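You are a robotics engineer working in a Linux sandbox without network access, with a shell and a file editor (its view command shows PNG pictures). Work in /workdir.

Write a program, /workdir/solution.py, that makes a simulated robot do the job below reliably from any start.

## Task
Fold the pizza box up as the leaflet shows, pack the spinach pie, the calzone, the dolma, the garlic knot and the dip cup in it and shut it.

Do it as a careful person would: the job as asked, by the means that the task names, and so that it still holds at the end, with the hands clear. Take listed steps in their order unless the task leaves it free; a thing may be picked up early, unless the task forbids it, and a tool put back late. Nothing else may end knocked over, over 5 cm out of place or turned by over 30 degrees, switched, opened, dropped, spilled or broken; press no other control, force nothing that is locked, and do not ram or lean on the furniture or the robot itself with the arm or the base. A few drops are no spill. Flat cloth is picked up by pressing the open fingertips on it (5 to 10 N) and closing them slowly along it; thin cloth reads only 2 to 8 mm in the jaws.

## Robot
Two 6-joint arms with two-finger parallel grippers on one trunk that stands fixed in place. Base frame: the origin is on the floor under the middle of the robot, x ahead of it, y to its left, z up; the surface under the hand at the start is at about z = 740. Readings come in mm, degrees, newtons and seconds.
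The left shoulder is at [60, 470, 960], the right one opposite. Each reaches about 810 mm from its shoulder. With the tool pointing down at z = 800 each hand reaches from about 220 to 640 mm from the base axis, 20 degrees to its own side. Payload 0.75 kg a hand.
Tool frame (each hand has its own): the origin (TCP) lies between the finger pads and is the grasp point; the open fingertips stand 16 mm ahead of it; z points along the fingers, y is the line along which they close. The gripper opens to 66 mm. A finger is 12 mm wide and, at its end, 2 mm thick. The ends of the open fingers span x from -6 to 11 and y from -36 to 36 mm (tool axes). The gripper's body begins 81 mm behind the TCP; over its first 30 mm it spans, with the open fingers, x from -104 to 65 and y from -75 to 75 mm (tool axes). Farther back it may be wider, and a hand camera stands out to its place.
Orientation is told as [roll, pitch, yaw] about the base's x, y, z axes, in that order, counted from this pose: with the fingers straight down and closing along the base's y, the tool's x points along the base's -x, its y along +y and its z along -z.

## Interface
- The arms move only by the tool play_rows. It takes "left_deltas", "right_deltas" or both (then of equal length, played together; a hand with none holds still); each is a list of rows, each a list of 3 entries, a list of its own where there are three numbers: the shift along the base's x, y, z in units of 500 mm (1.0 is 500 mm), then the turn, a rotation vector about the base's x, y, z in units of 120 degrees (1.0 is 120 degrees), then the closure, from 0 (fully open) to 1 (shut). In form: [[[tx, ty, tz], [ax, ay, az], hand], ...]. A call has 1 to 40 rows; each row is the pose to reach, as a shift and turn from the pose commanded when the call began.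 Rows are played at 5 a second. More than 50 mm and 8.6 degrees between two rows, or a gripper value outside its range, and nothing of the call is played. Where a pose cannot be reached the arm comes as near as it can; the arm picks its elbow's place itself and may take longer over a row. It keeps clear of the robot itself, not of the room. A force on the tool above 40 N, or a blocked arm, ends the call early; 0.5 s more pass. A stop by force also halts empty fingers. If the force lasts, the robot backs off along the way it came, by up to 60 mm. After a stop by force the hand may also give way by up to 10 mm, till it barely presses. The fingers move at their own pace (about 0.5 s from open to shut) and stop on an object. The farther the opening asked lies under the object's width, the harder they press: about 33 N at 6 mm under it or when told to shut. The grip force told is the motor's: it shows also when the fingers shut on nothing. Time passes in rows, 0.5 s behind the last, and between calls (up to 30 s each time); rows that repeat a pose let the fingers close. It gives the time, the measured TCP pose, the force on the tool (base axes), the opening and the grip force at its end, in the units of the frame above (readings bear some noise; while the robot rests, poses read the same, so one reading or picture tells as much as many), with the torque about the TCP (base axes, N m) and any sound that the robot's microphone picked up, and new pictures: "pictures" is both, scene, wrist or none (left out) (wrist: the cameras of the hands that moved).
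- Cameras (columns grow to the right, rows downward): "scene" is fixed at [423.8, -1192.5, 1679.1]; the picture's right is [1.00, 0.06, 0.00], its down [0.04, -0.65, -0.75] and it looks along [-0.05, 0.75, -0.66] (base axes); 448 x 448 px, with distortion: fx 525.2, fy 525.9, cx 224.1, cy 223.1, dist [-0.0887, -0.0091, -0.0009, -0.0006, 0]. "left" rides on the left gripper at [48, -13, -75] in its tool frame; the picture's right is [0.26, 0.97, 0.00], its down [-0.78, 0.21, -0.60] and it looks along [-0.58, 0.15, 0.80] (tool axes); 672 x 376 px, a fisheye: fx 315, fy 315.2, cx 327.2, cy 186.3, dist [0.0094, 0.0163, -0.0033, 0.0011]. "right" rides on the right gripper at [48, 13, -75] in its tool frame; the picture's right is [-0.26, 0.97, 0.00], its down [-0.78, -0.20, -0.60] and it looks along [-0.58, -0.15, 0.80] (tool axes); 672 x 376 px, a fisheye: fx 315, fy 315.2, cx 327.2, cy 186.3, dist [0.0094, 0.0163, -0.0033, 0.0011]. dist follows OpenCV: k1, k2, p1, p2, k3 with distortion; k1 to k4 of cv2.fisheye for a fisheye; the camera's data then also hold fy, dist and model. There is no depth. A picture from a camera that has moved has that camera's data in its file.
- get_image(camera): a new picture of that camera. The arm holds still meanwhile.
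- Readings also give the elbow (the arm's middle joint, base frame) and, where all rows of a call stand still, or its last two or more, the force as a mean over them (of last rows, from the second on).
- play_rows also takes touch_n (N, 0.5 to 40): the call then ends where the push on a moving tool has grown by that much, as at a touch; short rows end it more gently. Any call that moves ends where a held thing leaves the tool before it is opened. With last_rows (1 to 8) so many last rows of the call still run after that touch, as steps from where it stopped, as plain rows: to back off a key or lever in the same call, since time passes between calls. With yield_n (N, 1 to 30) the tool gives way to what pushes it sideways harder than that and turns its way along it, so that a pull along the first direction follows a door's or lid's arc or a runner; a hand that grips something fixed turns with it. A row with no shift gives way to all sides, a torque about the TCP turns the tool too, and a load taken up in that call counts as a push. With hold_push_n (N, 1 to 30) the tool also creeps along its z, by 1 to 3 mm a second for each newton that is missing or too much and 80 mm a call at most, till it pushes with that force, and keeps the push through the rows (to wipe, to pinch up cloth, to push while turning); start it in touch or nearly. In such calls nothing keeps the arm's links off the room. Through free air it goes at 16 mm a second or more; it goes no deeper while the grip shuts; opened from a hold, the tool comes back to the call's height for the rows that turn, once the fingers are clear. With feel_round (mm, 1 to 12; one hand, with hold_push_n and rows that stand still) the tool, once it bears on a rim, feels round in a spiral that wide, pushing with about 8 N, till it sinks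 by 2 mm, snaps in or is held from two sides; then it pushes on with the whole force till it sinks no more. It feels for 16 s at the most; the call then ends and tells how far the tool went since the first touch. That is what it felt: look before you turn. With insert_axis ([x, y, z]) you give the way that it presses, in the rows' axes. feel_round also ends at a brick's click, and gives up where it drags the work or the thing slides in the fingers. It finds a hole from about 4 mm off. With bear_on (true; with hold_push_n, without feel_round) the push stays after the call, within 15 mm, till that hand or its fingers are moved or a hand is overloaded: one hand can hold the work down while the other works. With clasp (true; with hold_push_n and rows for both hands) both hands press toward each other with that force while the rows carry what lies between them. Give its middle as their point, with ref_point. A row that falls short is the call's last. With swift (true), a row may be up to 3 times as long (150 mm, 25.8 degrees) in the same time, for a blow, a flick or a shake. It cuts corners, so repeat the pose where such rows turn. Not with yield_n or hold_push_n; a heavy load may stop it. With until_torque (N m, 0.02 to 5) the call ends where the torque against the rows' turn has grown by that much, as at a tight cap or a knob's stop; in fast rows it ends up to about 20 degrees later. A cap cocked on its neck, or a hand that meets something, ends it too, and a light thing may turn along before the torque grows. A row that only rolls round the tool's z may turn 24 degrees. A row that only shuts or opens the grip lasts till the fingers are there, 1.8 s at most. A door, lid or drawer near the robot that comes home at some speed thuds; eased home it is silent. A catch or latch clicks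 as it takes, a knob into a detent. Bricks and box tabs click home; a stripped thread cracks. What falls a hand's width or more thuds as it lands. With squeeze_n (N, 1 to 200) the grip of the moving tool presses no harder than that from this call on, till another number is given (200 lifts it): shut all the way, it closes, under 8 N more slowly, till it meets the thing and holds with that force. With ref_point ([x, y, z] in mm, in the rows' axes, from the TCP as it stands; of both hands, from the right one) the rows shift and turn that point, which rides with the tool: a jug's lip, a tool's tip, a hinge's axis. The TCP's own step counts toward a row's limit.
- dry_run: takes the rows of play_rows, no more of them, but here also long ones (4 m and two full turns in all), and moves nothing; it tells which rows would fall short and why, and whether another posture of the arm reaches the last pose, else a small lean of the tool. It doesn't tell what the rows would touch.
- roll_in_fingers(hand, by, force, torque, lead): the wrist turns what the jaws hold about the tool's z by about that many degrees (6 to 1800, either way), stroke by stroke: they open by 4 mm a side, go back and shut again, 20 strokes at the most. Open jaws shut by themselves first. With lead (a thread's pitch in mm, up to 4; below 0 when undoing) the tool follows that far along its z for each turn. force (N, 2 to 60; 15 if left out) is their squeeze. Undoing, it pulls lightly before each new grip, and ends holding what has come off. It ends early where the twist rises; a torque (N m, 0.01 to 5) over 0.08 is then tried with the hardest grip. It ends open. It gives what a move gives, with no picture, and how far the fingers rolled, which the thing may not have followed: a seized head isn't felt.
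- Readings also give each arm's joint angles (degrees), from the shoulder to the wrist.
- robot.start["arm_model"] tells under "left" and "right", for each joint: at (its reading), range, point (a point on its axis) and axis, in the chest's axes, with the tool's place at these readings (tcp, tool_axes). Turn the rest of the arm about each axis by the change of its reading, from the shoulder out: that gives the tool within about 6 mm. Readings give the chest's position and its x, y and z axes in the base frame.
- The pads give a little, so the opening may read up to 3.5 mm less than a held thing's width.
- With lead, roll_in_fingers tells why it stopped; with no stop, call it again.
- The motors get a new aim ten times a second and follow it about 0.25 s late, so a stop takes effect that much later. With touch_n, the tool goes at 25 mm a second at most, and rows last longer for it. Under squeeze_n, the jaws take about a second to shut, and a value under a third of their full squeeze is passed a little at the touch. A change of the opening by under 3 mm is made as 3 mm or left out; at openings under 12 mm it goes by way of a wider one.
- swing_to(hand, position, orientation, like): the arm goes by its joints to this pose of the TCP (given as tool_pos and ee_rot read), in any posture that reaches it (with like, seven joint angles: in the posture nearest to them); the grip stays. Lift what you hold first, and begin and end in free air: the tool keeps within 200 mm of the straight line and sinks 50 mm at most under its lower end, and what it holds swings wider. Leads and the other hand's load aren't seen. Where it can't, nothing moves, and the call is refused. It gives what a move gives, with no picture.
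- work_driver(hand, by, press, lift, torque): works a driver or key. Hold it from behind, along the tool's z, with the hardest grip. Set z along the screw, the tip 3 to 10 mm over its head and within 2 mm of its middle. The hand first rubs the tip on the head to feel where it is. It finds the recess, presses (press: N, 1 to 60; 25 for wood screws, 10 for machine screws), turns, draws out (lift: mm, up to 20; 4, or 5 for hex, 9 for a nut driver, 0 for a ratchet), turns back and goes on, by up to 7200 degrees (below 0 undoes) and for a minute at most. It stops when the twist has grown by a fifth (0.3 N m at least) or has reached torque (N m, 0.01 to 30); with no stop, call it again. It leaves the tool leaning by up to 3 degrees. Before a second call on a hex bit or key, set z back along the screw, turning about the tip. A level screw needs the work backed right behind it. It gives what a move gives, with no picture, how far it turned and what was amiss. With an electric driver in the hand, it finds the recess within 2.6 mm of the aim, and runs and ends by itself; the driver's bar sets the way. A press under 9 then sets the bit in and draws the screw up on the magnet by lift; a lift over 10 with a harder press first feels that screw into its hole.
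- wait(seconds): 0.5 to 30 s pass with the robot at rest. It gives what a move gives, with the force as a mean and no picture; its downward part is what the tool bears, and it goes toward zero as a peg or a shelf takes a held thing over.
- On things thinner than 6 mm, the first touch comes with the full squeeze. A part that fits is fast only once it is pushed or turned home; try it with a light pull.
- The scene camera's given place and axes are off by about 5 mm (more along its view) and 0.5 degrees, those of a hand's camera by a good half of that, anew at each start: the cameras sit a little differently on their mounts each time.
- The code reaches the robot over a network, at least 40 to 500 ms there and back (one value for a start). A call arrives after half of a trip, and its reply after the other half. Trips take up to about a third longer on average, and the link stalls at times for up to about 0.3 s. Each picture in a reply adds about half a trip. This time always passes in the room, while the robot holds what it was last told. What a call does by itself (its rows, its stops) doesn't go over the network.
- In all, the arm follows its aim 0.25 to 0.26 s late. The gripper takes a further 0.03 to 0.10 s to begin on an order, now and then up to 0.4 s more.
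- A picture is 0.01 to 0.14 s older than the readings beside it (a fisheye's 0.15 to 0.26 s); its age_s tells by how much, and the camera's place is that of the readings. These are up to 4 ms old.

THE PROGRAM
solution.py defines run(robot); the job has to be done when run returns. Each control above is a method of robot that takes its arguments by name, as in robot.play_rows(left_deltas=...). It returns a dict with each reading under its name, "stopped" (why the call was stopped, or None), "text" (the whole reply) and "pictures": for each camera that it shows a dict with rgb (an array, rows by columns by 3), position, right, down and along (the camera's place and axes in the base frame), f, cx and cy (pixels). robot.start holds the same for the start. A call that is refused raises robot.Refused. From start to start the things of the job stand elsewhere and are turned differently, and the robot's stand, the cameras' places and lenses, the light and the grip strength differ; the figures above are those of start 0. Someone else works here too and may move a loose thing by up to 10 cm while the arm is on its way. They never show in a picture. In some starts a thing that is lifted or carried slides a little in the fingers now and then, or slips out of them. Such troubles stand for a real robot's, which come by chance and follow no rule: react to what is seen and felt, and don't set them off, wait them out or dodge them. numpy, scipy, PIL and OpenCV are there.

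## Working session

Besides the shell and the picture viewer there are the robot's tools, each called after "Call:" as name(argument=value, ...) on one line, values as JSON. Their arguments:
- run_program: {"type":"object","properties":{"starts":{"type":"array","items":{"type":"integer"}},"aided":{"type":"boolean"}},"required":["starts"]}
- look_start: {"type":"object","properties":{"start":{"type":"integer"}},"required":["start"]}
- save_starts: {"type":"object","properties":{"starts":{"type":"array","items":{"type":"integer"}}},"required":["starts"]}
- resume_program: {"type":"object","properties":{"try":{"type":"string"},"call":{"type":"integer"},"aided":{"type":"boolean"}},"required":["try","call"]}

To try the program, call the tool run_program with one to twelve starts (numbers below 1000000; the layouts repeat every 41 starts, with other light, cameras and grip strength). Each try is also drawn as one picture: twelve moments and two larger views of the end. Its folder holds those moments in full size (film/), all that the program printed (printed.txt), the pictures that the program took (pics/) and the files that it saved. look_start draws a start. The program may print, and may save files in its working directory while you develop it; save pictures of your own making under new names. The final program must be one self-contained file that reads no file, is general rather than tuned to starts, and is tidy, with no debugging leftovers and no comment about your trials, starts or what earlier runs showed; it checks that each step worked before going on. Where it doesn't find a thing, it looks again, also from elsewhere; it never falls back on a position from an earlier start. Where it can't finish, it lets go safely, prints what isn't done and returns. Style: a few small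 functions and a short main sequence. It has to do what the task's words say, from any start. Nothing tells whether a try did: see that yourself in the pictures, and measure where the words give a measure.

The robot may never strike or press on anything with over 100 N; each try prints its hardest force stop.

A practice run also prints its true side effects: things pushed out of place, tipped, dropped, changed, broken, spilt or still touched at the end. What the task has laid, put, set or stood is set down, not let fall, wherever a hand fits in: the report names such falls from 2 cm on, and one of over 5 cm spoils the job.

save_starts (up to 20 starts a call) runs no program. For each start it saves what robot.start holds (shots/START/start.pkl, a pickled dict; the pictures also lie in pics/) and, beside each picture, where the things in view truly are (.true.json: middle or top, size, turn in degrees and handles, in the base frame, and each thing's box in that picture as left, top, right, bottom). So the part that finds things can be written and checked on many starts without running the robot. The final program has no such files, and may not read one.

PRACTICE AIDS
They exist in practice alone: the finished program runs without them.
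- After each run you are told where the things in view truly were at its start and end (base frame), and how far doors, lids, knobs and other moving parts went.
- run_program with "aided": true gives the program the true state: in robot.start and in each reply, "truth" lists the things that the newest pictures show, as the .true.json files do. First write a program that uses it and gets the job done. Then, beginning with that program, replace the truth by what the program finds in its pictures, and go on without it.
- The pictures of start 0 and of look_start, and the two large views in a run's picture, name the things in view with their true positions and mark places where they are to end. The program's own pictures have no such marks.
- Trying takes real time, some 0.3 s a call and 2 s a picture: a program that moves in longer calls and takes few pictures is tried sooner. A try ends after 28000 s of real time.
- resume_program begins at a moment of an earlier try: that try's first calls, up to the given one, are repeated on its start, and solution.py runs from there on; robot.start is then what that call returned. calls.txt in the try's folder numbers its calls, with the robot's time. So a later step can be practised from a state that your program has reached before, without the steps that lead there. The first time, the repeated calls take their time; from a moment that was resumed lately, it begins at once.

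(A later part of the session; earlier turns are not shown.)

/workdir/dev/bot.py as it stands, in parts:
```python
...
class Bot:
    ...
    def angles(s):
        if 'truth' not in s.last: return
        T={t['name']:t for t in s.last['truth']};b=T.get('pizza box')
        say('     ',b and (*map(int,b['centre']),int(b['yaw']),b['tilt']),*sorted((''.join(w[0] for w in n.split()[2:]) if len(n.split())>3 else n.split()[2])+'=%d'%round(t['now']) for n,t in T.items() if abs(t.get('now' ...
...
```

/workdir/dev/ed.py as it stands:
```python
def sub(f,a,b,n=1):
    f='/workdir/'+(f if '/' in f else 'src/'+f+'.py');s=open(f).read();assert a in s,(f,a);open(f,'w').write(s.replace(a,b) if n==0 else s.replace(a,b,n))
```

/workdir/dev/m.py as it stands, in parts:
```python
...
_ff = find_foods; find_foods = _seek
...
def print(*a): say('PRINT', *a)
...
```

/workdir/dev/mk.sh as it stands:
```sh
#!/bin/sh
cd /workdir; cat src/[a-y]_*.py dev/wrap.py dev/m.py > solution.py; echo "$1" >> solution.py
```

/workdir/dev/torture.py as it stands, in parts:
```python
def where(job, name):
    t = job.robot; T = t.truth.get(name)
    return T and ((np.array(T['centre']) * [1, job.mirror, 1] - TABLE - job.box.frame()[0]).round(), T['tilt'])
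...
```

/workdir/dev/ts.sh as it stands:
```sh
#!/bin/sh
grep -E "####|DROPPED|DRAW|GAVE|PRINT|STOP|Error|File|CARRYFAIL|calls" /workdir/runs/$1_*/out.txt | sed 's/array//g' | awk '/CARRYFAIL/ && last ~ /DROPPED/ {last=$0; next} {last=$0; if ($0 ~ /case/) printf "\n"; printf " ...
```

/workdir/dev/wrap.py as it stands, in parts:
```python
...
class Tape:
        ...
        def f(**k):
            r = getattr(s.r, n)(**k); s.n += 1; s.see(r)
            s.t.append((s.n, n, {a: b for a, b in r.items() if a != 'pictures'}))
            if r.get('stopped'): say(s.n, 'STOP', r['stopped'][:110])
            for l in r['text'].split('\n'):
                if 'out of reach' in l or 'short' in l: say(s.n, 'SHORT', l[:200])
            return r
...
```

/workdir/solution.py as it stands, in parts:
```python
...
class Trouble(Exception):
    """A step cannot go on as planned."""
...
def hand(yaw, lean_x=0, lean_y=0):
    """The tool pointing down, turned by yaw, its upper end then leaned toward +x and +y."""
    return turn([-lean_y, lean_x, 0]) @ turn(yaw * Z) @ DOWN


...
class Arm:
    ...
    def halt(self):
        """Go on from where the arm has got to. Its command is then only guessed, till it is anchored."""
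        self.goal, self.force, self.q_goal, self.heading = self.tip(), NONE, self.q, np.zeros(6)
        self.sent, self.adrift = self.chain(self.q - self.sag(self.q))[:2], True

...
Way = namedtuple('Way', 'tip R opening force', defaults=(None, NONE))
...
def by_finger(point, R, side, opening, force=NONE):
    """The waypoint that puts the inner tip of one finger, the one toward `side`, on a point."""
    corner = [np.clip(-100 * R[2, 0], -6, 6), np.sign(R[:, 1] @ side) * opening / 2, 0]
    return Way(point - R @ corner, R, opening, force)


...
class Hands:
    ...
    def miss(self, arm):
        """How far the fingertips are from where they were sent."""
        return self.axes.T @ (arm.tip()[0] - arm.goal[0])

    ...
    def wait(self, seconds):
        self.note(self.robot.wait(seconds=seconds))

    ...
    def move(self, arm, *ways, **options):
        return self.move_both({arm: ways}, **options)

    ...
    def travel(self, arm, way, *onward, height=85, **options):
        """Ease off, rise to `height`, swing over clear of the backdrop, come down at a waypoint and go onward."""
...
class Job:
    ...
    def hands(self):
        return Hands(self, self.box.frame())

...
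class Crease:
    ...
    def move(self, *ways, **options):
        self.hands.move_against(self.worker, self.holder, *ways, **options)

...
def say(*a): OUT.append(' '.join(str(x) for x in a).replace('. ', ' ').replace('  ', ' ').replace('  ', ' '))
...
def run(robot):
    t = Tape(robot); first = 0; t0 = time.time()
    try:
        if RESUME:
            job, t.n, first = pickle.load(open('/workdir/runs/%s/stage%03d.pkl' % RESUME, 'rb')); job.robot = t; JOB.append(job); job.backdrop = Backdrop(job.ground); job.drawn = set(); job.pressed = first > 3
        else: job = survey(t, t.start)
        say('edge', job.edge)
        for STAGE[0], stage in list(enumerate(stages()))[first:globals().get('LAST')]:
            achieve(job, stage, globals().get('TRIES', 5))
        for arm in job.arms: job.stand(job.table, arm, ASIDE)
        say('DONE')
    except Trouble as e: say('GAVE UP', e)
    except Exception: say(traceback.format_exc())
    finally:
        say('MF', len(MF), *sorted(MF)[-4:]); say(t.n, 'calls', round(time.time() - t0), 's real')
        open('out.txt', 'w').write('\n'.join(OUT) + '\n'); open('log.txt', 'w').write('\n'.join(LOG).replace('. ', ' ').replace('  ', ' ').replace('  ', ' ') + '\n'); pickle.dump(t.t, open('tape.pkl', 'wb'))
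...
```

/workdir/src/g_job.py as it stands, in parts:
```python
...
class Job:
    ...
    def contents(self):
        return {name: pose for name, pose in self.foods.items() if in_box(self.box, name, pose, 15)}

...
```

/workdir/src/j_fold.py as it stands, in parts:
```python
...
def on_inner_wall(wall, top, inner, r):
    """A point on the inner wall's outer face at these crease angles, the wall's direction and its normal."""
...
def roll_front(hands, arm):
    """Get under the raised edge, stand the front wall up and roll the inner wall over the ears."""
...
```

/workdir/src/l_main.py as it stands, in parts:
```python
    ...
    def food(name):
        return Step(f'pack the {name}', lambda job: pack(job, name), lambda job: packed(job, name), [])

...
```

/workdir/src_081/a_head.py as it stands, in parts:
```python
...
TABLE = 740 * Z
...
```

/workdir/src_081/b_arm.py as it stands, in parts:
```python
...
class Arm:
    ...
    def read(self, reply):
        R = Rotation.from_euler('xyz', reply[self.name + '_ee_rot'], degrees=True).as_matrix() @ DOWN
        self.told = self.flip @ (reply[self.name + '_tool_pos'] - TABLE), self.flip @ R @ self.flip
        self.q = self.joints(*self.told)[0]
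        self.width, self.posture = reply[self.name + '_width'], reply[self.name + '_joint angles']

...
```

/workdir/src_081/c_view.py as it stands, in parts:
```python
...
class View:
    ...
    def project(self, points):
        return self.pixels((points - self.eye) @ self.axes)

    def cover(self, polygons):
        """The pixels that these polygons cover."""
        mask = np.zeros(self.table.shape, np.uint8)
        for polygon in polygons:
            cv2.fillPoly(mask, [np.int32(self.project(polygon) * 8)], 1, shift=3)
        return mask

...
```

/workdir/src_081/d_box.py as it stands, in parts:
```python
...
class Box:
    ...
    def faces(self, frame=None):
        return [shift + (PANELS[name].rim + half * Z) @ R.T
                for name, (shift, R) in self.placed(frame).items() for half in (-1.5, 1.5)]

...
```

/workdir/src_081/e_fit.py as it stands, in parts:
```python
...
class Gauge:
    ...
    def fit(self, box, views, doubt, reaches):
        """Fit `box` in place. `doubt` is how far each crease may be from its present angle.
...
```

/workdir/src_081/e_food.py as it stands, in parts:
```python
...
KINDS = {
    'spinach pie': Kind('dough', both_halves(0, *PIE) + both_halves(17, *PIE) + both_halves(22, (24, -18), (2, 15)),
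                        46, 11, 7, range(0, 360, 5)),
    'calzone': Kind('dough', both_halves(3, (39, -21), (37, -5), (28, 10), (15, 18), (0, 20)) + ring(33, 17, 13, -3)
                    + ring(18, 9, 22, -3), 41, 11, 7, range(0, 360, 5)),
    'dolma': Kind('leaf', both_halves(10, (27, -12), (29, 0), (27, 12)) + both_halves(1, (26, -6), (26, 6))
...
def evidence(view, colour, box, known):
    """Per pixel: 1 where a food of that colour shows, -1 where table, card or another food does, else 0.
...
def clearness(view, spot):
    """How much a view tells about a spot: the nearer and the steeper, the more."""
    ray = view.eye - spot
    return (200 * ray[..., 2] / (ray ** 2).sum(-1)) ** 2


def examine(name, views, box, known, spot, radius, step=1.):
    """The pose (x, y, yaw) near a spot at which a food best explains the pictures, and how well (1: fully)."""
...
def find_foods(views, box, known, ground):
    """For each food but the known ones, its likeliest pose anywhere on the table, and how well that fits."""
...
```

```bash
cd /workdir && awk '$1>=763 && $1<=900' runs/088_start6/out.txt | cut -c1-130 | head -30; ls runs/088_start6 | grep seek | tr '\n' ' '; ls dev; cat src/c_view.py
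```

```text
763 DRAW (array([ 26., -287., 20.]), 90) -> (array([ 23., -285., 20.]), 90) [(22, 2), (20, 3), (18, 3), (16, 2), (15, -3)]
797 fit 556 0.000 [392 31 2.] [2 4.8 0.4] nfe=85/90
797 == pack the calzone
799 see calzo [ 396 -401 0.] 0.79 d=5 [8 5.] 
800 see calzo [ 398 -402 0.] 0.86 d=2 [10 4.] 
807 DROPPED calzone (array([ -31., -160., 14.]), 180, -162.0)
808 CARRYFAIL calzo l cost 6 [358 -3 2.] w 49.1
842 fit 537 0.000 [392 31 2.] [2.1 5.2 0.4] nfe=85/90
862 seek ('calz', 412, -226, 310)
862 == pack the calzone
864 see calzo [ 428 -246 290.] 0.62 d=26 [ 68 -117.] 180
866 see calzo [ 408 -228 100.] 0.78 d=27 [ 48 -100.] 180
868 see calzo [ 414 -227 315.] 0.71 d=5 [ 52 -98.] 180
869 see calzo [ 426 -247 295.] 0.50 d=24 [ 65 -118.] 180
871 see calzo [ 407 -228 100.] 0.74 d=27 [ 46 -98.] 180
873 see calzo [ 420 -224 295.] 0.73 d=13 [ 59 -94.] 180
875 see calzo [ 406 -226 105.] 0.73 d=14 [ 45 -97.] 180
877 see calzo [ 413 -228 315.] 0.70 d=7 [ 52 -99.] 180
878 see calzo [ 427 -248 295.] 0.51 d=25 [ 66 -119.] 180
880 see calzo [ 407 -228 100.] 0.70 d=28 [ 46 -100.] 180
884 fit 557 0.000 [392 31 2.] [2.1 4.9 0.5] nfe=85/90
884 == pack the calzone
886 see calzo [ 415 -226 310.] 0.73 d=8 [ 54 -98.] 180
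887 see calzo [ 412 -246 110.] 0.51 d=19 [ 52 -117.] 180
889 see calzo [ 414 -226 90.] 0.66 d=20 [ 54 -97.] 180
891 see calzo [ 418 -225 300.] 0.75 d=4 [ 58 -96.] 180
892 see calzo [ 406 -222 100.] 0.66 d=12 [ 46 -93.] 180
894 see calzo [ 416 -228 305.] 0.71 d=12 [ 56 -99.] 180
895 see calzo [ 404 -223 105.] 0.60 d=13 [ 43 -94.] 180
897 see calzo [ 423 -243 285.] 0.56 d=27 [ 62 -114.] 180
seek1003.pkl seek1014.pkl seek1051.pkl seek1097.pkl seek437.pkl seek484.pkl seek560.pkl seek609.pkl seek658.pkl seek669.pkl seek723.pkl seek734.pkl seek783.pkl seek794.pkl seek828.pkl seek839.pkl seek862.pkl seek952.pkl seek963.pkl a.sh
blank.pkl
bot.py
cal.pkl
core.py
dry.py
dry2.py
e1.py
ed.py
edge.py
ends.py
failshut.py
fin.py
fit0.py
fit1.py
fl.py
geo.py
gf.py
gm.py
gr.py
hf.py
kin.py
lf.py
lg.sh
lib0.py
m.py
m41.py
m56.py
maps.py
maps0.png
maps1.png
mk.sh
mock.py
mock2.py
mont.py
o.sh
poses.pkl
scenes0.png
scenes1.png
scenes2.png
scenes3.png
sh1.py
sl.py
sl2.py
sm.sh
st.py
st2.py
steps.py
steps56.py
t1.py
t10.py
t11.py
t12.py
t13.py
t14.py
t15.py
t16.py
t2.py
t20.py
t21.py
t22.py
t3.py
t4.py
t5.py
t6.py
t7.py
t8.py
t9.py
torture.py
tr.py
ts.sh
u1.py
u2.py
u3.py
u4.py
u5.py
u6.py
v.png
v2.png
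w1.py
w2.py
w3.py
w4.py
w5.py
w6.py
w7.py
wrap.py
x1.py
x2.py
y1.py
y2.py
y3.py
y4.py
y5.py
y6.py
# ---------------------------------------------------------------- pictures

def sample(image, uv):
    """The image's values at pixel positions of any shape; 0 outside it."""
    grid = np.float32(uv).reshape(len(uv), -1, 2)
    values = cv2.remap(np.float32(image), grid, None, cv2.INTER_LINEAR)
    return values.reshape(uv.shape[:-1] + image.shape[2:])


class View:
    """A picture, its camera, and its colours as they differ from the table's."""

    def __init__(self, picture, carrier):
        self.picture, self.carrier, self.q = picture, carrier, carrier.q
        p, R = carrier.told
        axes = carrier.flip @ np.array([picture['right'], picture['down'], picture['along']]).T
        self.mount = R.T @ (carrier.flip @ (picture['position'] - TABLE) - p), R.T @ axes
        self.slip = np.zeros(6)    # what the carrier's errors leave unexplained in this one picture
        self.place()
        self.classify()

    def classify(self):
        rgb = cv2.GaussianBlur(np.float32(self.picture['rgb']), (0, 0), .7) + 4
        self.glare = rgb[..., 0] > 250
        greenish = (rgb[..., 1] > 1.1 * rgb[..., 0]) & (rgb[..., 1] > .95 * rgb[..., 2]) & (rgb[..., 1] > 60)
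        rgb /= np.median(rgb[greenish], axis=0) if greenish.any() else 128
        red, green, blue = np.moveaxis(rgb, 2, 0)
        warm, blue, light = np.log(red / green), np.log(blue / green), np.log(green)
        self.redness = red - green
        self.table = (abs(warm) < .12) & (abs(blue) < .11) & (light > -1)
        self.card = (warm > .22) & (blue < -.02) & (light > -.9)
        yellow = -blue - warm / 3
        self.food = {'dough': (yellow > .07 - .2 * np.minimum(light, 0)) & (warm > .22) & (light > -.5),
                     'blue': (blue > .3) & (warm < .1),
                     'leaf': (yellow > .11) & (warm < .26) & (light < -.22) & (light > -1.3)}

    def place(self):
        p, axes = self.carrier.camera(self, self.carrier.error)
        self.eye, self.axes = p + self.slip[:3], turn(self.slip[3:]) @ axes

    def pixels(self, seen):
        """The pixels of points given in the camera's axes."""
        c, k = self.picture, self.picture['dist']
        x, y, z = np.moveaxis(seen, -1, 0)
        if c['model'] == 'fisheye':
            r = np.hypot(x, y) + 1e-9
            angle = np.arctan2(r, z)
            scale = angle * np.polyval([*k[3::-1], 1], angle ** 2) / r
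            x, y = x * scale, y * scale
        else:
            x, y = x / z, y / z
            r2 = np.minimum(x * x + y * y, 1)
            scale = np.polyval([k[4], k[1], k[0], 1], r2) + 2 * (k[2] * y + k[3] * x)
            x, y = x * scale + k[3] * r2, y * scale + k[2] * r2
        return np.stack([c['f'] * x + c['cx'], c['fy'] * y + c['cy']], -1)

    def project(self, points):
        return self.pixels((points - self.eye) @ self.axes)

    def cover(self, polygons):
        """The pixels that these polygons cover."""
        mask = np.zeros(self.table.shape, np.uint8)
        for polygon in polygons:
            cv2.fillPoly(mask, [np.int32(self.project(polygon) * 8)], 1, shift=3)
        return mask

    def votes(self):
        return np.float32(self.card) - self.table
```

```bash
cd /workdir/dev && python3 - <<'P'
from ed import sub
sub('i_food','''    hands.travel(arm, Way(spot + 62 * Z, R, 0), hold=2)
    free = hands.miss(arm)[2]
    for z in range(58, 14, -2):
        hands.move(arm, Way(spot + z * Z, R), hold=1)
        if hands.miss(arm)[2] > free + 2.5:
            break
''','''    hands.travel(arm, Way(spot + 62 * Z, R, 0))
    loads = []
    for z in range(58, 14, -1):
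        loads.append(hands.move(arm, Way(spot + z * Z, R), hold=2)[arm.name + '_wrist_force'][2])
        if loads[-1] > np.median(loads) + 2.5:
            break
''')
P
cd /workdir; sh dev/mk.sh "RESUME=('080_start6',376); CASES=[('calzone',(-4,-308)),('dip cup',(-50,-296)),('calzone',(-66,-200)),('dip cup',(55,-200)),('calzone',(-62,-312)),('spinach pie',(-10,-312))]"; cat dev/torture.py >> solution.py
```

```text
(no output)
```

Call:
resume_program(try="080_start6", call=376, aided=true)

```text
start 6: the program ran to its end; ended at 3010 s after 597 calls; force stops 0; side effects: side calzone was dropped, not set down; side pie was dropped, not set down; spinach pie was let fall 6 cm into its place; calzone was let fall 7 cm into its place; picture: runs/089_start6/film.png
truly, at the start (base frame, mm): pizza box middle [360.0, 45.0, 741.0], turned -5.0 degrees; spinach pie middle [592.0, 396.0, 751.0], turned -105.0 degrees; pizza box inside top [360.0, 47.0, 743.0], turned -5.0 degrees; calzone middle [573.0, 222.0, 751.0], turned -27.0 degrees; dolma middle [286.0, -213.0, 750.0], turned 4.0 degrees; garlic knot middle [409.0, -245.0, 751.0], turned 5.0 degrees; dip cup middle [233.0, 489.0, 752.0], turned 110.0 degrees; pizza box right lid wing middle [486.0, 276.0, 741.0], turned to 0.0 degrees (shut 90.0, open 0.0); pizza box lid flap middle [388.0, 393.0, 741.0], turned to 0.0 degrees (shut 90.0, open 0.0); pizza box lid middle [379.0, 282.0, 741.0], turned to 0.0 degrees (shut 90.0, open 0.0); pizza box front wall middle [350.0, -76.0, 741.0], turned to -0.0 degrees (shut 90.0, open 0.0); pizza box wall top middle [348.0, -103.0, 741.0], turned to -0.0 degrees (shut 90.0, open 0.0); pizza box inner wall middle [346.0, -131.0, 741.0], turned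 to 0.0 degrees (shut 90.0, open 0.0); pizza box right back ear middle [486.0, 156.0, 741.0], turned to 0.0 degrees (shut 90.0, open 0.0); pizza box left front ear middle [235.0, -67.0, 741.0], turned to -0.0 degrees (shut 90.0, open 0.0); pizza box right front ear middle [466.0, -86.0, 741.0], turned to -0.0 degrees (shut 90.0, open 0.0)
truly, at the end (base frame, mm): pizza box middle [394.0, -22.0, 741.0], turned 1.0 degrees; spinach pie middle [386.0, 281.0, 754.0], turned 3.0 degrees; pizza box inside top [394.0, -21.0, 743.0], turned 1.0 degrees; calzone middle [352.0, 133.0, 754.0], turned -151.0 degrees; dolma middle [324.0, -447.0, 750.0], turned 90.0 degrees; garlic knot middle [404.0, -447.0, 751.0], turned -26.0 degrees; dip cup middle [482.0, -447.0, 752.0], turned 50.0 degrees; pizza box lid flap middle [388.0, 315.0, 760.0], turned to 65.1 degrees (shut 90.0, open 0.0); pizza box left lid wing middle [305.0, 217.0, 761.0], turned to 96.7 degrees (shut 90.0, open 0.0); pizza box lid middle [390.0, 215.0, 741.0], turned to 0.0 degrees (shut 90.0, open 0.0); pizza box right lid wing middle [473.0, 220.0, 760.0], turned to 99.7 degrees (shut 90.0, open 0.0); pizza box wall top middle [396.0, -116.0, 791.0], turned to 89.9 degrees (shut 90.0, open 0.0); pizza box front wall middle [396.0, -119.0, 766.0], turned to 89.4 degrees (shut 90.0, open 0.0); pizza box inner wall middle [396.0, -112.0, 766.0], turned to 89.2 degrees (shut 90.0, open 0.0); pizza box back wall middle [392.0, 99.0, 741.0], turned to -0.0 degrees (shut 90.0, open 0.0); pizza box left back ear middle [328.0, 68.0, 766.0], turned to 94.0 degrees (shut 90.0, open 0.0)
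truly, parts that move: pizza box right lid wing turns from 90 (shut) to 0 (open) degrees: 0 at the start, 0 to 99.8 on the way, 99.7 at the end; pizza box lid flap turns from 90 (shut) to 0 (open) degrees: 0 at the start, 0 to 67.2 on the way, 65.1 at the end; pizza box lid turns from 90 (shut) to 0 (open) degrees: 0 at the start, 0 to 0.3 on the way, 0 at the end; pizza box front wall turns from 90 (shut) to 0 (open) degrees: -0 at the start, -0 to 89.4 on the way, 89.4 at the end; pizza box wall top turns from 90 (shut) to 0 (open) degrees: -0 at the start, -0 to 90 on the way, 89.9 at the end; pizza box inner wall turns from 90 (shut) to 0 (open) degrees: 0 at the start, 0 to 89.2 on the way, 89.2 at the end; pizza box right back ear turns from 90 (shut) to 0 (open) degrees: 0 at the start, 0 to 93 on the way, 92.8 at the end; pizza box left front ear turns from 90 (shut) to 0 (open) degrees: -0 at the start, -0 to 89.6 on the way, 89.6 at the end
```

```bash
cd /workdir && sh dev/ts.sh 089
```

```text
case 0 calzone (-4, -308) | 416 DROPPED calzone (([ -12., -311., 14.]), 0, -179.0) | 480 DRAW (([ -12., -310., 14.]), 0) -> (([ -16., -278., 14.]), 0) [(27, 2), (25, 3), (24, 3), (24, 5), (24, 2)] | packed (([-40., -42., 14.]), 0) | 
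case 1 dip cup (-50, -296) | 555 DROPPED dip cup (([ -61., -299., 15.]), 0, -69.0) | 618 DRAW (([ -60., -299., 15.]), 0) -> (([ -28., -275., 15.]), 0) [(29, 3), (28, 3), (26, 2), (26, 5), (26, 4)] | packed (([-44., 23., 15.]), 0) | 
case 2 calzone (-66, -200) | 694 DROPPED calzone (([ -44., -159., 14.]), 180, -151.0) | PRINT pack the calzone: not to be seen: calzone | LOST not to be seen: calzone (([ -44., -159., 14.]), 180) | 
case 3 dip cup (55, -200) | PRINT pack the dip cup: the right arm does not reach [ 450 -173 84.] | LOST not to be seen: calzone (([ 85., 420., 12.]), 0) | 
case 5 spinach pie (-10, -312) | 884 DROPPED spinach pie (([ -11., -308., 14.]), 0, 3.0) | LOST not to be seen: calzone (([ -10., -307., 14.]), 0) | 973 calls 915 s real | 
```

```bash
cd /workdir && ls runs/089_start6 | grep seek | tr '\n' ' '; cat > dev/sk.py <<'P'
import sys,pickle
exec(open('/workdir/dev/lib0.py').read()) if 0 else None
import glob
src=''.join(open(f).read() for f in sorted(glob.glob('/workdir/src/[a-y]_*.py')))
exec(src+open('/workdir/dev/wrap.py').read())
def load(p): return pickle.load(open(p,'rb'))
P
cat > dev/sk1.py <<'P'
exec(open('/workdir/dev/sk.py').read())
job,views,T=load(sys.argv[1]); name=sys.argv[2]
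c=np.array(T[name]['centre'])*[1,job.mirror,1]-TABLE
known={n:p for n,p in job.contents().items() if n!=name}
print(c,len(views),{n:(p.round(),round(float(s),2)) for n,(p,s) in find_foods(views,job.box,known,job.ground).items()})
print(examine(name,views,job.box,known,c,24,2.))
vs=sorted(views,key=lambda v:-clearness(v,c))[:8]; top=[];bot=[]
for v in vs:
    u=v.project(c); M=np.float32([[2,0,100-2*u[0]],[0,2,100-2*u[1]]])
    top.append(cv2.warpAffine(v.picture['rgb'][...,::-1].copy(),M,(200,200)))
    e=np.uint8(127+127*evidence(v,KINDS[name].colour,job.box,known)); bot.append(cv2.cvtColor(cv2.warpAffine(e,M,(200,200)),cv2.COLOR_GRAY2BGR))
cv2.imwrite('/workdir/dev/v.png',np.vstack([np.hstack(top),np.hstack(bot)]))
P
python3 dev/sk1.py runs/089_start6/$(ls runs/089_start6 | grep seek7 | head -1) calzone
```

```text
seek437.pkl seek500.pkl seek577.pkl seek638.pkl seek715.pkl seek726.pkl seek749.pkl seek760.pkl seek783.pkl seek794.pkl seek829.pkl seek840.pkl seek863.pkl seek874.pkl seek905.pkl seek928.pkl seek939.pkl seek962.pkl seek973.pkl [ 352. -132.   14.] 16 {'dip cup': (array([478., 450.,   0.]), 0.91), 'spinach pie': (array([ 600., -389.,  285.]), 0.89), 'garlic knot': (array([402., 452.,   0.]), 0.85), 'dolma': (array([322., 450.,  90.]), 0.83)}
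(array([ 348.7, -125.3,  140. ]), np.float64(0.4688243812887841))
```

View /workdir/dev/v.png

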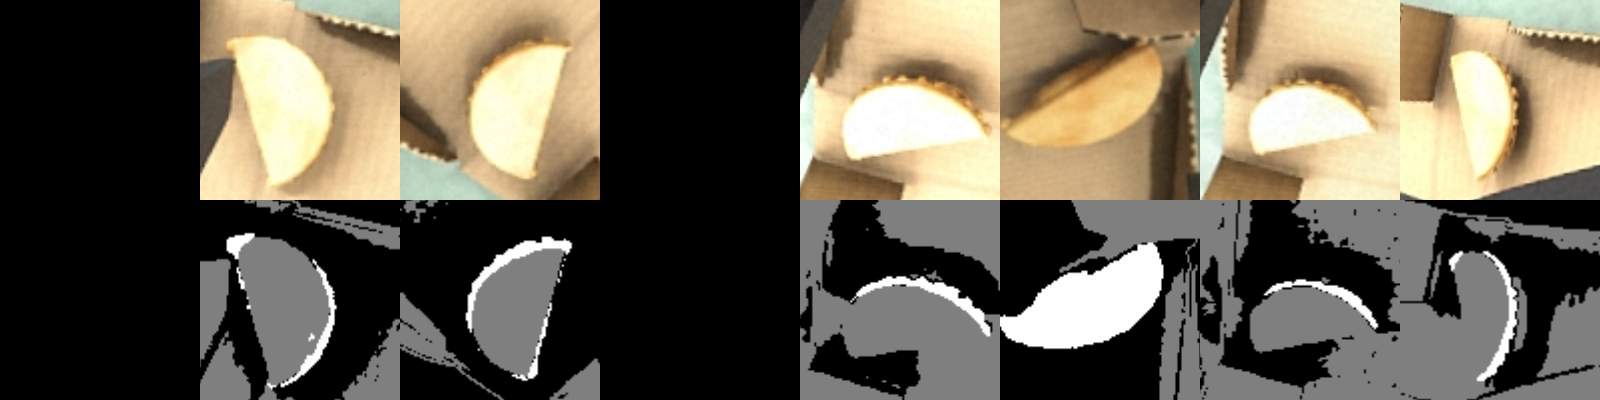

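```bash
cd /workdir && cat > dev/sk2.py <<'P'
exec(open('/workdir/dev/sk.py').read())
job,views,T=load(sys.argv[1]); name=sys.argv[2]
c=np.array(T[name]['centre'])*[1,job.mirror,1]-TABLE
known={n:p for n,p in job.contents().items() if n!=name}
_e=examine
def examine(n,v,b,k,spot,*a):
    r=_e(n,v,b,k,spot,*a)
    if n==name: __builtins__.print(spot,r)
    return r
r=_ff(views,job.box,known,job.ground)
vs=sorted(views,key=lambda v:-clearness(v,c))[:8]
for v in vs:
    rgb=v.picture['rgb']; u=np.int32(v.project(c+10*Z))
    if 0<=u[0]<rgb.shape[1] and 0<=u[1]<rgb.shape[0]:
        flat=v.cover([f for f in job.box.faces() if f[:,2].max()<10])>0
        __builtins__.print(round(float(clearness(v,c)),2),rgb[u[1],u[0]],np.percentile(rgb[flat&v.card],[50,75,90],axis=0).tolist(),np.median(rgb[v.table],axis=0))
P
python3 dev/sk2.py runs/089_start6/seek715.pkl calzone
```

```text
Traceback (most recent call last):
  File "/workdir/dev/sk2.py", line 10, in <module>
    r=_ff(views,job.box,known,job.ground)
      ^^^
NameError: name '_ff' is not defined
```

```bash
cd /workdir && sed -i 's/r=_ff(/r=find_foods(/' dev/sk2.py && python3 dev/sk2.py runs/089_start6/seek715.pkl calzone
```

```text
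[404. 440.   0.] (array([402.7, 453.7, 125. ]), np.float64(0.4403723794703079))
[ 576. -376.    0.] (array([ 596., -392.,  285.]), np.float64(0.6560734034899047))
[ 372. -132.    0.] (array([ 350.7, -125.3,  145. ]), np.float64(0.4719449445714593))
[ 332. -108.    0.] (array([ 350., -124.,  145.]), np.float64(0.4734817799506358))
[ 592. -420.    0.] (array([ 598., -396.,  290.]), np.float64(0.6363039255118068))
[ 856. -112.    0.] (array([ 880., -132.,  100.]), np.float64(0.20556254207482716))
0.37 [255 253 232] [[238.0, 205.0, 156.0], [251.0, 225.0, 175.0], [254.0, 232.0, 182.0]] [150. 181. 155.]
0.31 [255 255 226] [[229.0, 194.0, 147.0], [241.0, 209.0, 159.0], [247.0, 217.0, 166.0]] [156. 188. 163.]
0.23 [255 255 255] [[248.0, 215.0, 165.0], [254.0, 235.0, 184.0], [255.0, 243.0, 193.0]] [157. 191. 162.]
0.18 [246 211 137] [[180.0, 151.0, 110.0], [197.0, 166.0, 122.0], [209.0, 176.0, 129.0]] [115. 141. 118.]
0.18 [251 255 252] [[243.0, 218.0, 169.0], [249.0, 235.0, 189.0], [251.0, 240.0, 196.0]] [153. 186. 158.]
0.13 [255 255 238] [[233.0, 197.0, 150.0], [253.0, 226.0, 173.0], [255.0, 239.0, 185.0]] [157. 192. 164.]
```

```bash
cd /workdir && ls runs/*/food*.pkl | cut -d/ -f2 | cut -c1-3 | uniq -c | tr '\n' ' '; cat > dev/sk3.py <<'P'
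exec(open('/workdir/dev/sk.py').read())
import builtins; pr=builtins.print
from multiprocessing import Pool
cv2.setNumThreads(1)
old=evidence
def mk(th):
  def new(view, colour, box, known):
    if colour!='dough': return old(view,colour,box,known)
    keep=view.food['dough']
    g=cv2.GaussianBlur(np.float32(view.picture['rgb'][...,1]),(0,0),.7)
    view.food['dough']=keep|(g>th)&(view.cover(box.faces())>0)
    r=old(view,colour,box,known); view.food['dough']=keep; return r
  return new
def one(p):
    global evidence
    try: job,name,views,spot,T=load(p)
    except Exception: return
    if KINDS[name].colour!='dough' or name not in T: return
    c=np.array(T[name]['centre'])*[1,job.mirror,1]-TABLE
    if np.linalg.norm(c[:2]-spot[:2])>25: return
    others={o:q for o,q in job.foods.items() if o!=name}; out=[]
    for evidence in (old,mk(250),mk(244)):
        pose,s=examine(name,views,job.box,others,spot,20); out+=[s,*(pose[:2]-c[:2])]
    return p,c[2]>12.5,T[name]['tilt'],out
P_=[p for r in ('071','074','080','084','085','088','089') for p in glob.glob('/workdir/runs/%s_*/food*.pkl'%r)]
with Pool(8) as pool: R=[r for r in pool.map(one,P_) if r]
np.set_printoptions(precision=2)
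for lab,sel in (('table',lambda r:not r[1] and r[2]<20),('card',lambda r:r[1] and r[2]<20),('flipped',lambda r:r[2]>150),('edge',lambda r:20<=r[2]<=150)):
    A=np.array([r[3] for r in R if sel(r)]).reshape(-1,3,3)
    if len(A): pr(lab,len(A),*['\n  s%s e%s moved %s'%(np.percentile(A[:,k,0],[0,5,50]),np.percentile(np.hypot(A[:,k,1],A[:,k,2]),[50,95,100]),np.percentile(np.linalg.norm(A[:,k,1:]-A[:,0,1:],axis=1),[50,95,100])) for k in range(3)])
P
nproc; time python3 dev/sk3.py
```

```text
      7 058      15 059      54 060     117 065     205 067     170 069     199 070     254 071       2 072       2 073     224 074      12 075       2 076      34 077       4 078      52 079     229 080      33 084      95 085      21 086      70 088      28 089 2
table 380 
  s[0.46 0.8  0.89] e[ 4.26  9.85 15.21] moved [0. 0. 0.] 
  s[0.46 0.8  0.89] e[ 4.26  9.85 15.21] moved [0. 0. 0.] 
  s[0.46 0.8  0.89] e[ 4.26  9.85 15.21] moved [0. 0. 0.]
card 103 
  s[0.66 0.73 0.81] e[ 5.08  9.07 11.24] moved [0. 0. 0.] 
  s[0.61 0.72 0.82] e[ 5.08  9.07 11.24] moved [0.   0.47 1.8 ] 
  s[0.55 0.72 0.82] e[ 5.08  9.07 11.24] moved [0.   0.9  2.24]
flipped 51 
  s[0.56 0.64 0.82] e[ 8.13 16.83 18.2 ] moved [0. 0. 0.] 
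  s[0.6  0.65 0.77] e[ 8.42 16.83 17.46] moved [0.   3.   3.91] 
  s[0.6  0.65 0.77] e[ 8.4  16.83 17.92] moved [0.   2.71 3.39]
edge 28 
  s[0.57 0.58 0.63] e[18.77 19.85 20.31] moved [0. 0. 0.] 
  s[0.57 0.58 0.63] e[18.77 19.85 20.31] moved [0. 0. 0.] 
  s[0.57 0.58 0.63] e[18.77 19.85 20.31] moved [0. 0. 0.]
real	3m54.150s
user	7m36.897s
sys	0m3.228s
```

```bash
cd /workdir/dev && python3 - <<'P'
from ed import sub
sub('c_view',"        self.glare = rgb[..., 0] > 250\n","        self.glare, self.white = rgb[..., 0] > 250, rgb[..., 1] > 252\n")
sub('e_food','''    What standing panels hide, and the `known` foods of the same colour, are left out.
''','''    What standing panels hide, and the `known` foods of the same colour, are left out. Off the box, all that is
    brown is dough; on it, so is what is overexposed to white.
''')
sub('e_food',"        own = own | view.card & (cv2.dilate(view.cover(box.faces()), np.ones((7, 7))) == 0)\n","        own = own | np.where(cv2.dilate(view.cover(box.faces()), np.ones((7, 7))), view.white, view.card)\n")
sub('e_food','''            if all(np.linalg.norm(fits[i][j][0][:2] - place) > 25 for place in taken):
                found[wanted[i]] = fits[i][j]
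                taken.append(fits[i][j][0][:2])
''','''            for pose, score in [fits[i][j], *sorted(fits[i], key=lambda fit: -fit[1])]:
                if all(np.linalg.norm(pose[:2] - place) > 25 for place in taken):
                    found[wanted[i]] = pose, score
                    taken.append(pose[:2])
                    break
''')
P
cd /workdir; python3 dev/sk1.py runs/089_start6/seek715.pkl calzone; cat > dev/sk4.py <<'P'
exec(open('/workdir/dev/sk.py').read())
import builtins; pr=builtins.print
from multiprocessing import Pool
cv2.setNumThreads(1)
def one(p):
    try: job,views,T=load(p)
    except Exception as e: return
    known={n:q for n,q in job.contents().items() if n not in job.fallen and n in T and np.linalg.norm(q[:2]-np.array(T[n]['centre'][:2])*[1,job.mirror])<15}
    F=find_foods(views,job.box,known,job.ground); out=[]
    for n in KINDS:
        if n in known or n not in T: continue
        c=np.array(T[n]['centre'])*[1,job.mirror,1]-TABLE
        if n not in F: out.append((n[:4],'none',T[n]['tilt'])); continue
        e=np.linalg.norm(F[n][0][:2]-c[:2])
        if e>14 or F[n][1]<.73: out.append((n[:4],int(e),round(float(F[n][1]),2),T[n]['tilt']))
    if out: pr(p[14:],len(views),out,flush=True)
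    return 1
P_=sorted(p for r in sys.argv[1:] for p in glob.glob('/workdir/runs/%s_*/seek*.pkl'%r))
with Pool(2) as pool: pr(sum(filter(None,pool.map(one,P_))),len(P_))
P
time python3 dev/sk4.py 080 089
```

```text
[ 352. -132.   14.] 16 {'dolma': (array([322., 450.,  90.]), 0.83), 'dip cup': (array([478., 450.,   0.]), 0.91), 'spinach pie': (array([ 600., -389.,  285.]), 0.89), 'garlic knot': (array([402., 452.,   0.]), 0.85), 'calzone': (array([ 351., -124.,  150.]), 0.67)}
(array([ 351.3, -124.7,  150. ]), np.float64(0.659234594078919))
089_start6/seek760.pkl 25 [('calz', 8, 0.67, 180)]
089_start6/seek715.pkl 16 [('calz', 8, 0.67, 180)]
089_start6/seek783.pkl 16 [('calz', 8, 0.65, 180)]
089_start6/seek726.pkl 25 [('calz', 8, 0.67, 180)]
089_start6/seek794.pkl 25 [('calz', 8, 0.66, 180)]
089_start6/seek749.pkl 16 [('calz', 7, 0.66, 180)]
089_start6/seek829.pkl 16 [('calz', 8, 0.67, 180)]
089_start6/seek840.pkl 25 [('calz', 8, 0.68, 180)]
089_start6/seek928.pkl 16 [('calz', 72, 0.67, 180)]
089_start6/seek863.pkl 16 [('calz', 6, 0.64, 180)]
089_start6/seek939.pkl 25 [('calz', 72, 0.67, 180)]
089_start6/seek874.pkl 25 [('calz', 7, 0.63, 180)]
089_start6/seek962.pkl 16 [('calz', 8, 0.65, 180)]
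089_start6/seek905.pkl 16 [('calz', 8, 0.66, 180)]
089_start6/seek973.pkl 25 [('calz', 8, 0.7, 180)]
32 32
real	2m12.348s
user	4m15.504s
sys	0m0.950s
```

```bash
cd /workdir && cat > dev/failfront.py <<'P'
_lk = lock_front; CNT = [0]
def lock_front(hands, arm):
    CNT[0] += 1
    if CNT[0] == 1:
        for a in hands.arms: a.halt()
        hands.wait(.5); raise Trouble('test stop before lock')
    if CNT[0] == 2:
        R = hand(0, 0, -4)
        hands.move(arm, by_finger([0, 72, 4], R, -Y, 28), step=3, hold=1)
        hands.move(arm, *[by_finger([0, y, 4], R, -Y, 101 - y, 2 * Y) for y in (78, 84)], Way([0, 95, 4], R, 0, -4 * Z), step=2, hold=3)
        say('clicks', hands.clicks); raise Trouble('test stop in lock')
    _lk(hands, arm); say('clicks', hands.clicks)
P
sed -i 's/^        for a in hands.arms: a.halt()$/        pass/' dev/failfront.py
sh dev/mk.sh "RESUME=('080_start1',248); LAST=4"; cat dev/failfront.py >> solution.py
```

```text
(no output)
```

Call:
resume_program(try="080_start1", call=248, aided=true)

```text
start 1: the program ran to its end; ended at 958 s after 100 calls; force stops 4, the hardest at 45 N; side effects: none; picture: runs/090_start1/film.png
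truly, at the start (base frame, mm): pizza box middle [312.0, 33.0, 741.0], turned 162.0 degrees; spinach pie middle [380.0, 446.0, 751.0], turned -88.0 degrees; pizza box inside top [312.0, 31.0, 743.0], turned 162.0 degrees; calzone middle [462.0, 265.0, 751.0], turned -83.0 degrees; dolma middle [359.0, -425.0, 750.0], turned -80.0 degrees; garlic knot middle [297.0, -418.0, 751.0], turned 87.0 degrees; dip cup middle [581.0, 339.0, 752.0], turned 62.0 degrees; pizza box left back ear middle [385.0, -118.0, 741.0], turned to 0.0 degrees (shut 90.0, open 0.0); pizza box left lid wing middle [339.0, -229.0, 741.0], turned to 0.0 degrees (shut 90.0, open 0.0); pizza box back wall middle [275.0, -82.0, 741.0], turned to -0.0 degrees (shut 90.0, open 0.0); pizza box inner wall middle [367.0, 201.0, 741.0], turned to 0.0 degrees (shut 90.0, open 0.0); pizza box left side middle [423.0, -3.0, 741.0], turned to 0.0 degrees (shut 90.0, open 0.0); pizza box wall top middle [359.0, 175.0, 741.0], turned to -0.0 degrees (shut 90.0, open 0.0); pizza box front wall middle [350.0, 148.0, 741.0], turned to -0.0 degrees (shut 90.0, open 0.0); pizza box lid middle [239.0, -193.0, 741.0], turned to -0.0 degrees (shut 90.0, open 0.0); pizza box right front ear middle [240.0, 185.0, 741.0], turned to -0.0 degrees (shut 90.0, open 0.0)
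truly, at the end (base frame, mm): pizza box middle [353.0, 124.0, 741.0], turned -180.0 degrees; spinach pie middle [380.0, 446.0, 751.0], turned -88.0 degrees; pizza box inside top [353.0, 122.0, 743.0], turned -180.0 degrees; calzone middle [391.0, 527.0, 751.0], turned 3.0 degrees; dolma middle [359.0, -425.0, 750.0], turned -80.0 degrees; garlic knot middle [297.0, -418.0, 751.0], turned 87.0 degrees; dip cup middle [462.0, 448.0, 752.0], turned 92.0 degrees; pizza box inner wall middle [352.0, 243.0, 803.0], turned to 9.4 degrees (shut 90.0, open 0.0); pizza box wall top middle [352.0, 255.0, 779.0], turned to 63.8 degrees (shut 90.0, open 0.0); pizza box front wall middle [352.0, 238.0, 758.0], turned to 43.5 degrees (shut 90.0, open 0.0); pizza box lid flap middle [354.0, -225.0, 742.0], turned to 0.2 degrees (shut 90.0, open 0.0); pizza box right front ear middle [290.0, 218.0, 766.0], turned to 87.7 degrees (shut 90.0, open 0.0); pizza box left front ear middle [414.0, 218.0, 766.0], turned to 87.7 degrees (shut 90.0, open 0.0); pizza box lid middle [354.0, -114.0, 741.0], turned to -0.0 degrees (shut 90.0, open 0.0); pizza box left lid wing middle [460.0, -116.0, 742.0], turned to 0.2 degrees (shut 90.0, open 0.0); pizza box right lid wing middle [247.0, -117.0, 742.0], turned to 0.2 degrees (shut 90.0, open 0.0)
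truly, parts that move: pizza box left back ear turns from 90 (shut) to 0 (open) degrees: 0 at the start, -69 to 157.4 on the way, 93.8 at the end; pizza box left lid wing turns from 90 (shut) to 0 (open) degrees: 0 at the start, 0 to 0.3 on the way, 0.2 at the end; pizza box back wall turns from 90 (shut) to 0 (open) degrees: -0 at the start, -3.8 to 0.2 on the way, 0 at the end; pizza box inner wall turns from 90 (shut) to 0 (open) degrees: 0 at the start, 0 to 61.6 on the way, 9.4 at the end; pizza box left side turns from 90 (shut) to 0 (open) degrees: 0 at the start, 0 to 158 on the way, 90.8 at the end; pizza box wall top turns from 90 (shut) to 0 (open) degrees: -0 at the start, -0 to 111.7 on the way, 63.8 at the end; pizza box front wall turns from 90 (shut) to 0 (open) degrees: -0 at the start, -0 to 88.8 on the way, 43.5 at the end; pizza box lid turns from 90 (shut) to 0 (open) degrees: -0 at the start, -0.1 to 3.1 on the way, -0 at the end
```

```bash
cd /workdir && cut -c1-150 runs/090_start1/out.txt
```

```text
edge 180.0
248 == roll the front wall in
PRINT roll the front wall in: test stop before lock
272 fit 486 0.001 [352 132 1.] [ 3.6 3.4 -0.2] fw=53/50 wt=11/55 iw=83/32
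272 == roll the front wall in
282 STOP stopped in row 9 (left hand): the force on the tool passed its limit at 42 N (the readings are from after the 
PRINT roll the front wall in: stopped in row 9 (left hand): the force on the tool passed its limit at 42 N (the readings are from after the stop); the
286 anchor left [-4 2 -2.]
289 anchor right [0 1 2.]
291 fit 581 0.001 [354 130 1.] [ 3.5 2.9 -0.3] fw=46/44 wt=27/59 iw=43/10
291 == roll the front wall in
301 STOP stopped in row 9 (left hand): the force on the tool passed its limit at 43 N (the readings are from after the 
PRINT roll the front wall in: stopped in row 9 (left hand): the force on the tool passed its limit at 43 N (the readings are from after the stop); the
305 anchor left [-4 2 -2.]
308 anchor right [-0 1 1.]
310 fit 574 0.001 [354 130 1.] [ 3.5 3.1 -0.2] fw=45/43 wt=28/61 iw=44/11
310 == roll the front wall in
320 STOP stopped in row 10 (left hand): the force on the tool passed its limit at 45 N (the readings are from after the
PRINT roll the front wall in: stopped in row 10 (left hand): the force on the tool passed its limit at 45 N (the readings are from after the stop); th
324 anchor left [-2 1 -1.]
327 anchor right [-0 1 -2.]
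329 fit 577 0.001 [355 128 0.] [ 3.4 3 -0.3] fw=46/44 wt=26/62 iw=46/10
329 == roll the front wall in
339 STOP stopped in row 10 (left hand): the force on the tool passed its limit at 42 N (the readings are from after the
PRINT roll the front wall in: stopped in row 10 (left hand): the force on the tool passed its limit at 42 N (the readings are from after the stop); th
343 anchor left [-3 1 -2.]
346 anchor right [-0 1 -1.]
348 fit 572 0.001 [356 127 -0.] [ 3.5 2.9 -0.4] fw=45/44 wt=27/64 iw=47/9
GAVE UP could not roll the front wall in in 5 tries
MF 10 0.0 0.0 0.0 0.0
348 calls 100 s real
```

```bash
cd /workdir/dev && cp ../src/j_fold.py /tmp/j_fold.bak && python3 - <<'P'
from ed import sub
sub('j_fold','''def roll_front(hands, arm):
    """Get under the raised edge, stand the front wall up and roll the inner wall over the ears."""
''','''def roll_front(hands, arm, slack):
    """Get under the raised edge, stand the front wall up and roll the inner wall over the ears.

    Creases that have been rolled before give more, so the finger leads by a further `slack` degrees.
    """
''')
sub('j_fold','''        point, _, normal = on_inner_wall(wall, top, inner, r)
''','''        lead = np.clip(118 - top - inner, 0, slack) * np.clip(wall / 70, 0, 1)
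        point, _, normal = on_inner_wall(wall, top + .7 * lead, inner + .3 * lead, r)
''')
sub('j_fold',"            roll_front(hands, job.front)\n","            roll_front(hands, job.front, np.clip(sum(angles[1:]) - 25, 0, 45))\n")
P
cd /workdir; sh dev/mk.sh "RESUME=('090_start1',272); LAST=4; TRIES=1; TRACE=('roll_front',)"; sed -i 's/job.drawn = set(); job.pressed = first > 3/job.drawn = set(); job.pressed = first > 3/' solution.py
```

```text
(no output)
```

Call:
resume_program(try="090_start1", call=272, aided=true)

```text
start 1: the program ran to its end; ended at 830 s after 36 calls; force stops 0; side effects: none; picture: runs/091_start1/film.png
truly, at the start (base frame, mm): pizza box middle [312.0, 33.0, 741.0], turned 162.0 degrees; spinach pie middle [380.0, 446.0, 751.0], turned -88.0 degrees; pizza box inside top [312.0, 31.0, 743.0], turned 162.0 degrees; calzone middle [462.0, 265.0, 751.0], turned -83.0 degrees; dolma middle [359.0, -425.0, 750.0], turned -80.0 degrees; garlic knot middle [297.0, -418.0, 751.0], turned 87.0 degrees; dip cup middle [581.0, 339.0, 752.0], turned 62.0 degrees; pizza box left back ear middle [385.0, -118.0, 741.0], turned to 0.0 degrees (shut 90.0, open 0.0); pizza box left lid wing middle [339.0, -229.0, 741.0], turned to 0.0 degrees (shut 90.0, open 0.0); pizza box back wall middle [275.0, -82.0, 741.0], turned to -0.0 degrees (shut 90.0, open 0.0); pizza box inner wall middle [367.0, 201.0, 741.0], turned to 0.0 degrees (shut 90.0, open 0.0); pizza box left side middle [423.0, -3.0, 741.0], turned to 0.0 degrees (shut 90.0, open 0.0); pizza box wall top middle [359.0, 175.0, 741.0], turned to -0.0 degrees (shut 90.0, open 0.0); pizza box front wall middle [350.0, 148.0, 741.0], turned to -0.0 degrees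 (shut 90.0, open 0.0); pizza box lid middle [239.0, -193.0, 741.0], turned to -0.0 degrees (shut 90.0, open 0.0); pizza box right front ear middle [240.0, 185.0, 741.0], turned to -0.0 degrees (shut 90.0, open 0.0)
truly, at the end (base frame, mm): pizza box middle [352.0, 129.0, 742.0], turned -179.0 degrees; spinach pie middle [380.0, 446.0, 751.0], turned -88.0 degrees; pizza box inside top [352.0, 127.0, 743.0], turned -179.0 degrees; calzone middle [391.0, 527.0, 751.0], turned 3.0 degrees; dolma middle [359.0, -425.0, 750.0], turned -80.0 degrees; garlic knot middle [297.0, -418.0, 751.0], turned 87.0 degrees; dip cup middle [462.0, 448.0, 752.0], turned 92.0 degrees; pizza box inner wall middle [351.0, 259.0, 779.0], turned to 32.1 degrees (shut 90.0, open 0.0); pizza box wall top middle [351.0, 273.0, 756.0], turned to 79.9 degrees (shut 90.0, open 0.0); pizza box right front ear middle [288.0, 223.0, 767.0], turned to 88.2 degrees (shut 90.0, open 0.0); pizza box lid flap middle [355.0, -220.0, 742.0], turned to 0.2 degrees (shut 90.0, open 0.0); pizza box front wall middle [351.0, 250.0, 747.0], turned to 13.0 degrees (shut 90.0, open 0.0); pizza box left front ear middle [413.0, 224.0, 766.0], turned to 88.5 degrees (shut 90.0, open 0.0); pizza box lid middle [354.0, -108.0, 741.0], turned to 0.0 degrees (shut 90.0, open 0.0); pizza box left lid wing middle [460.0, -111.0, 742.0], turned to 0.2 degrees (shut 90.0, open 0.0); pizza box right lid wing middle [248.0, -112.0, 742.0], turned to 0.2 degrees (shut 90.0, open 0.0)
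truly, parts that move: pizza box left back ear turns from 90 (shut) to 0 (open) degrees: 0 at the start, 0 to 94 on the way, 93.9 at the end; pizza box left lid wing turns from 90 (shut) to 0 (open) degrees: 0 at the start, 0 to 0.3 on the way, 0.2 at the end; pizza box back wall turns from 90 (shut) to 0 (open) degrees: -0 at the start, -0 to 0.3 on the way, 0.3 at the end; pizza box inner wall turns from 90 (shut) to 0 (open) degrees: 0 at the start, 0 to 61.6 on the way, 32.1 at the end; pizza box left side turns from 90 (shut) to 0 (open) degrees: 0 at the start, 0 to 90.4 on the way, 90.4 at the end; pizza box wall top turns from 90 (shut) to 0 (open) degrees: -0 at the start, -0 to 133.9 on the way, 79.9 at the end; pizza box front wall turns from 90 (shut) to 0 (open) degrees: -0 at the start, -0.1 to 88.8 on the way, 13 at the end; pizza box lid turns from 90 (shut) to 0 (open) degrees: -0 at the start, -0.1 to -0 on the way, 0 at the end
```

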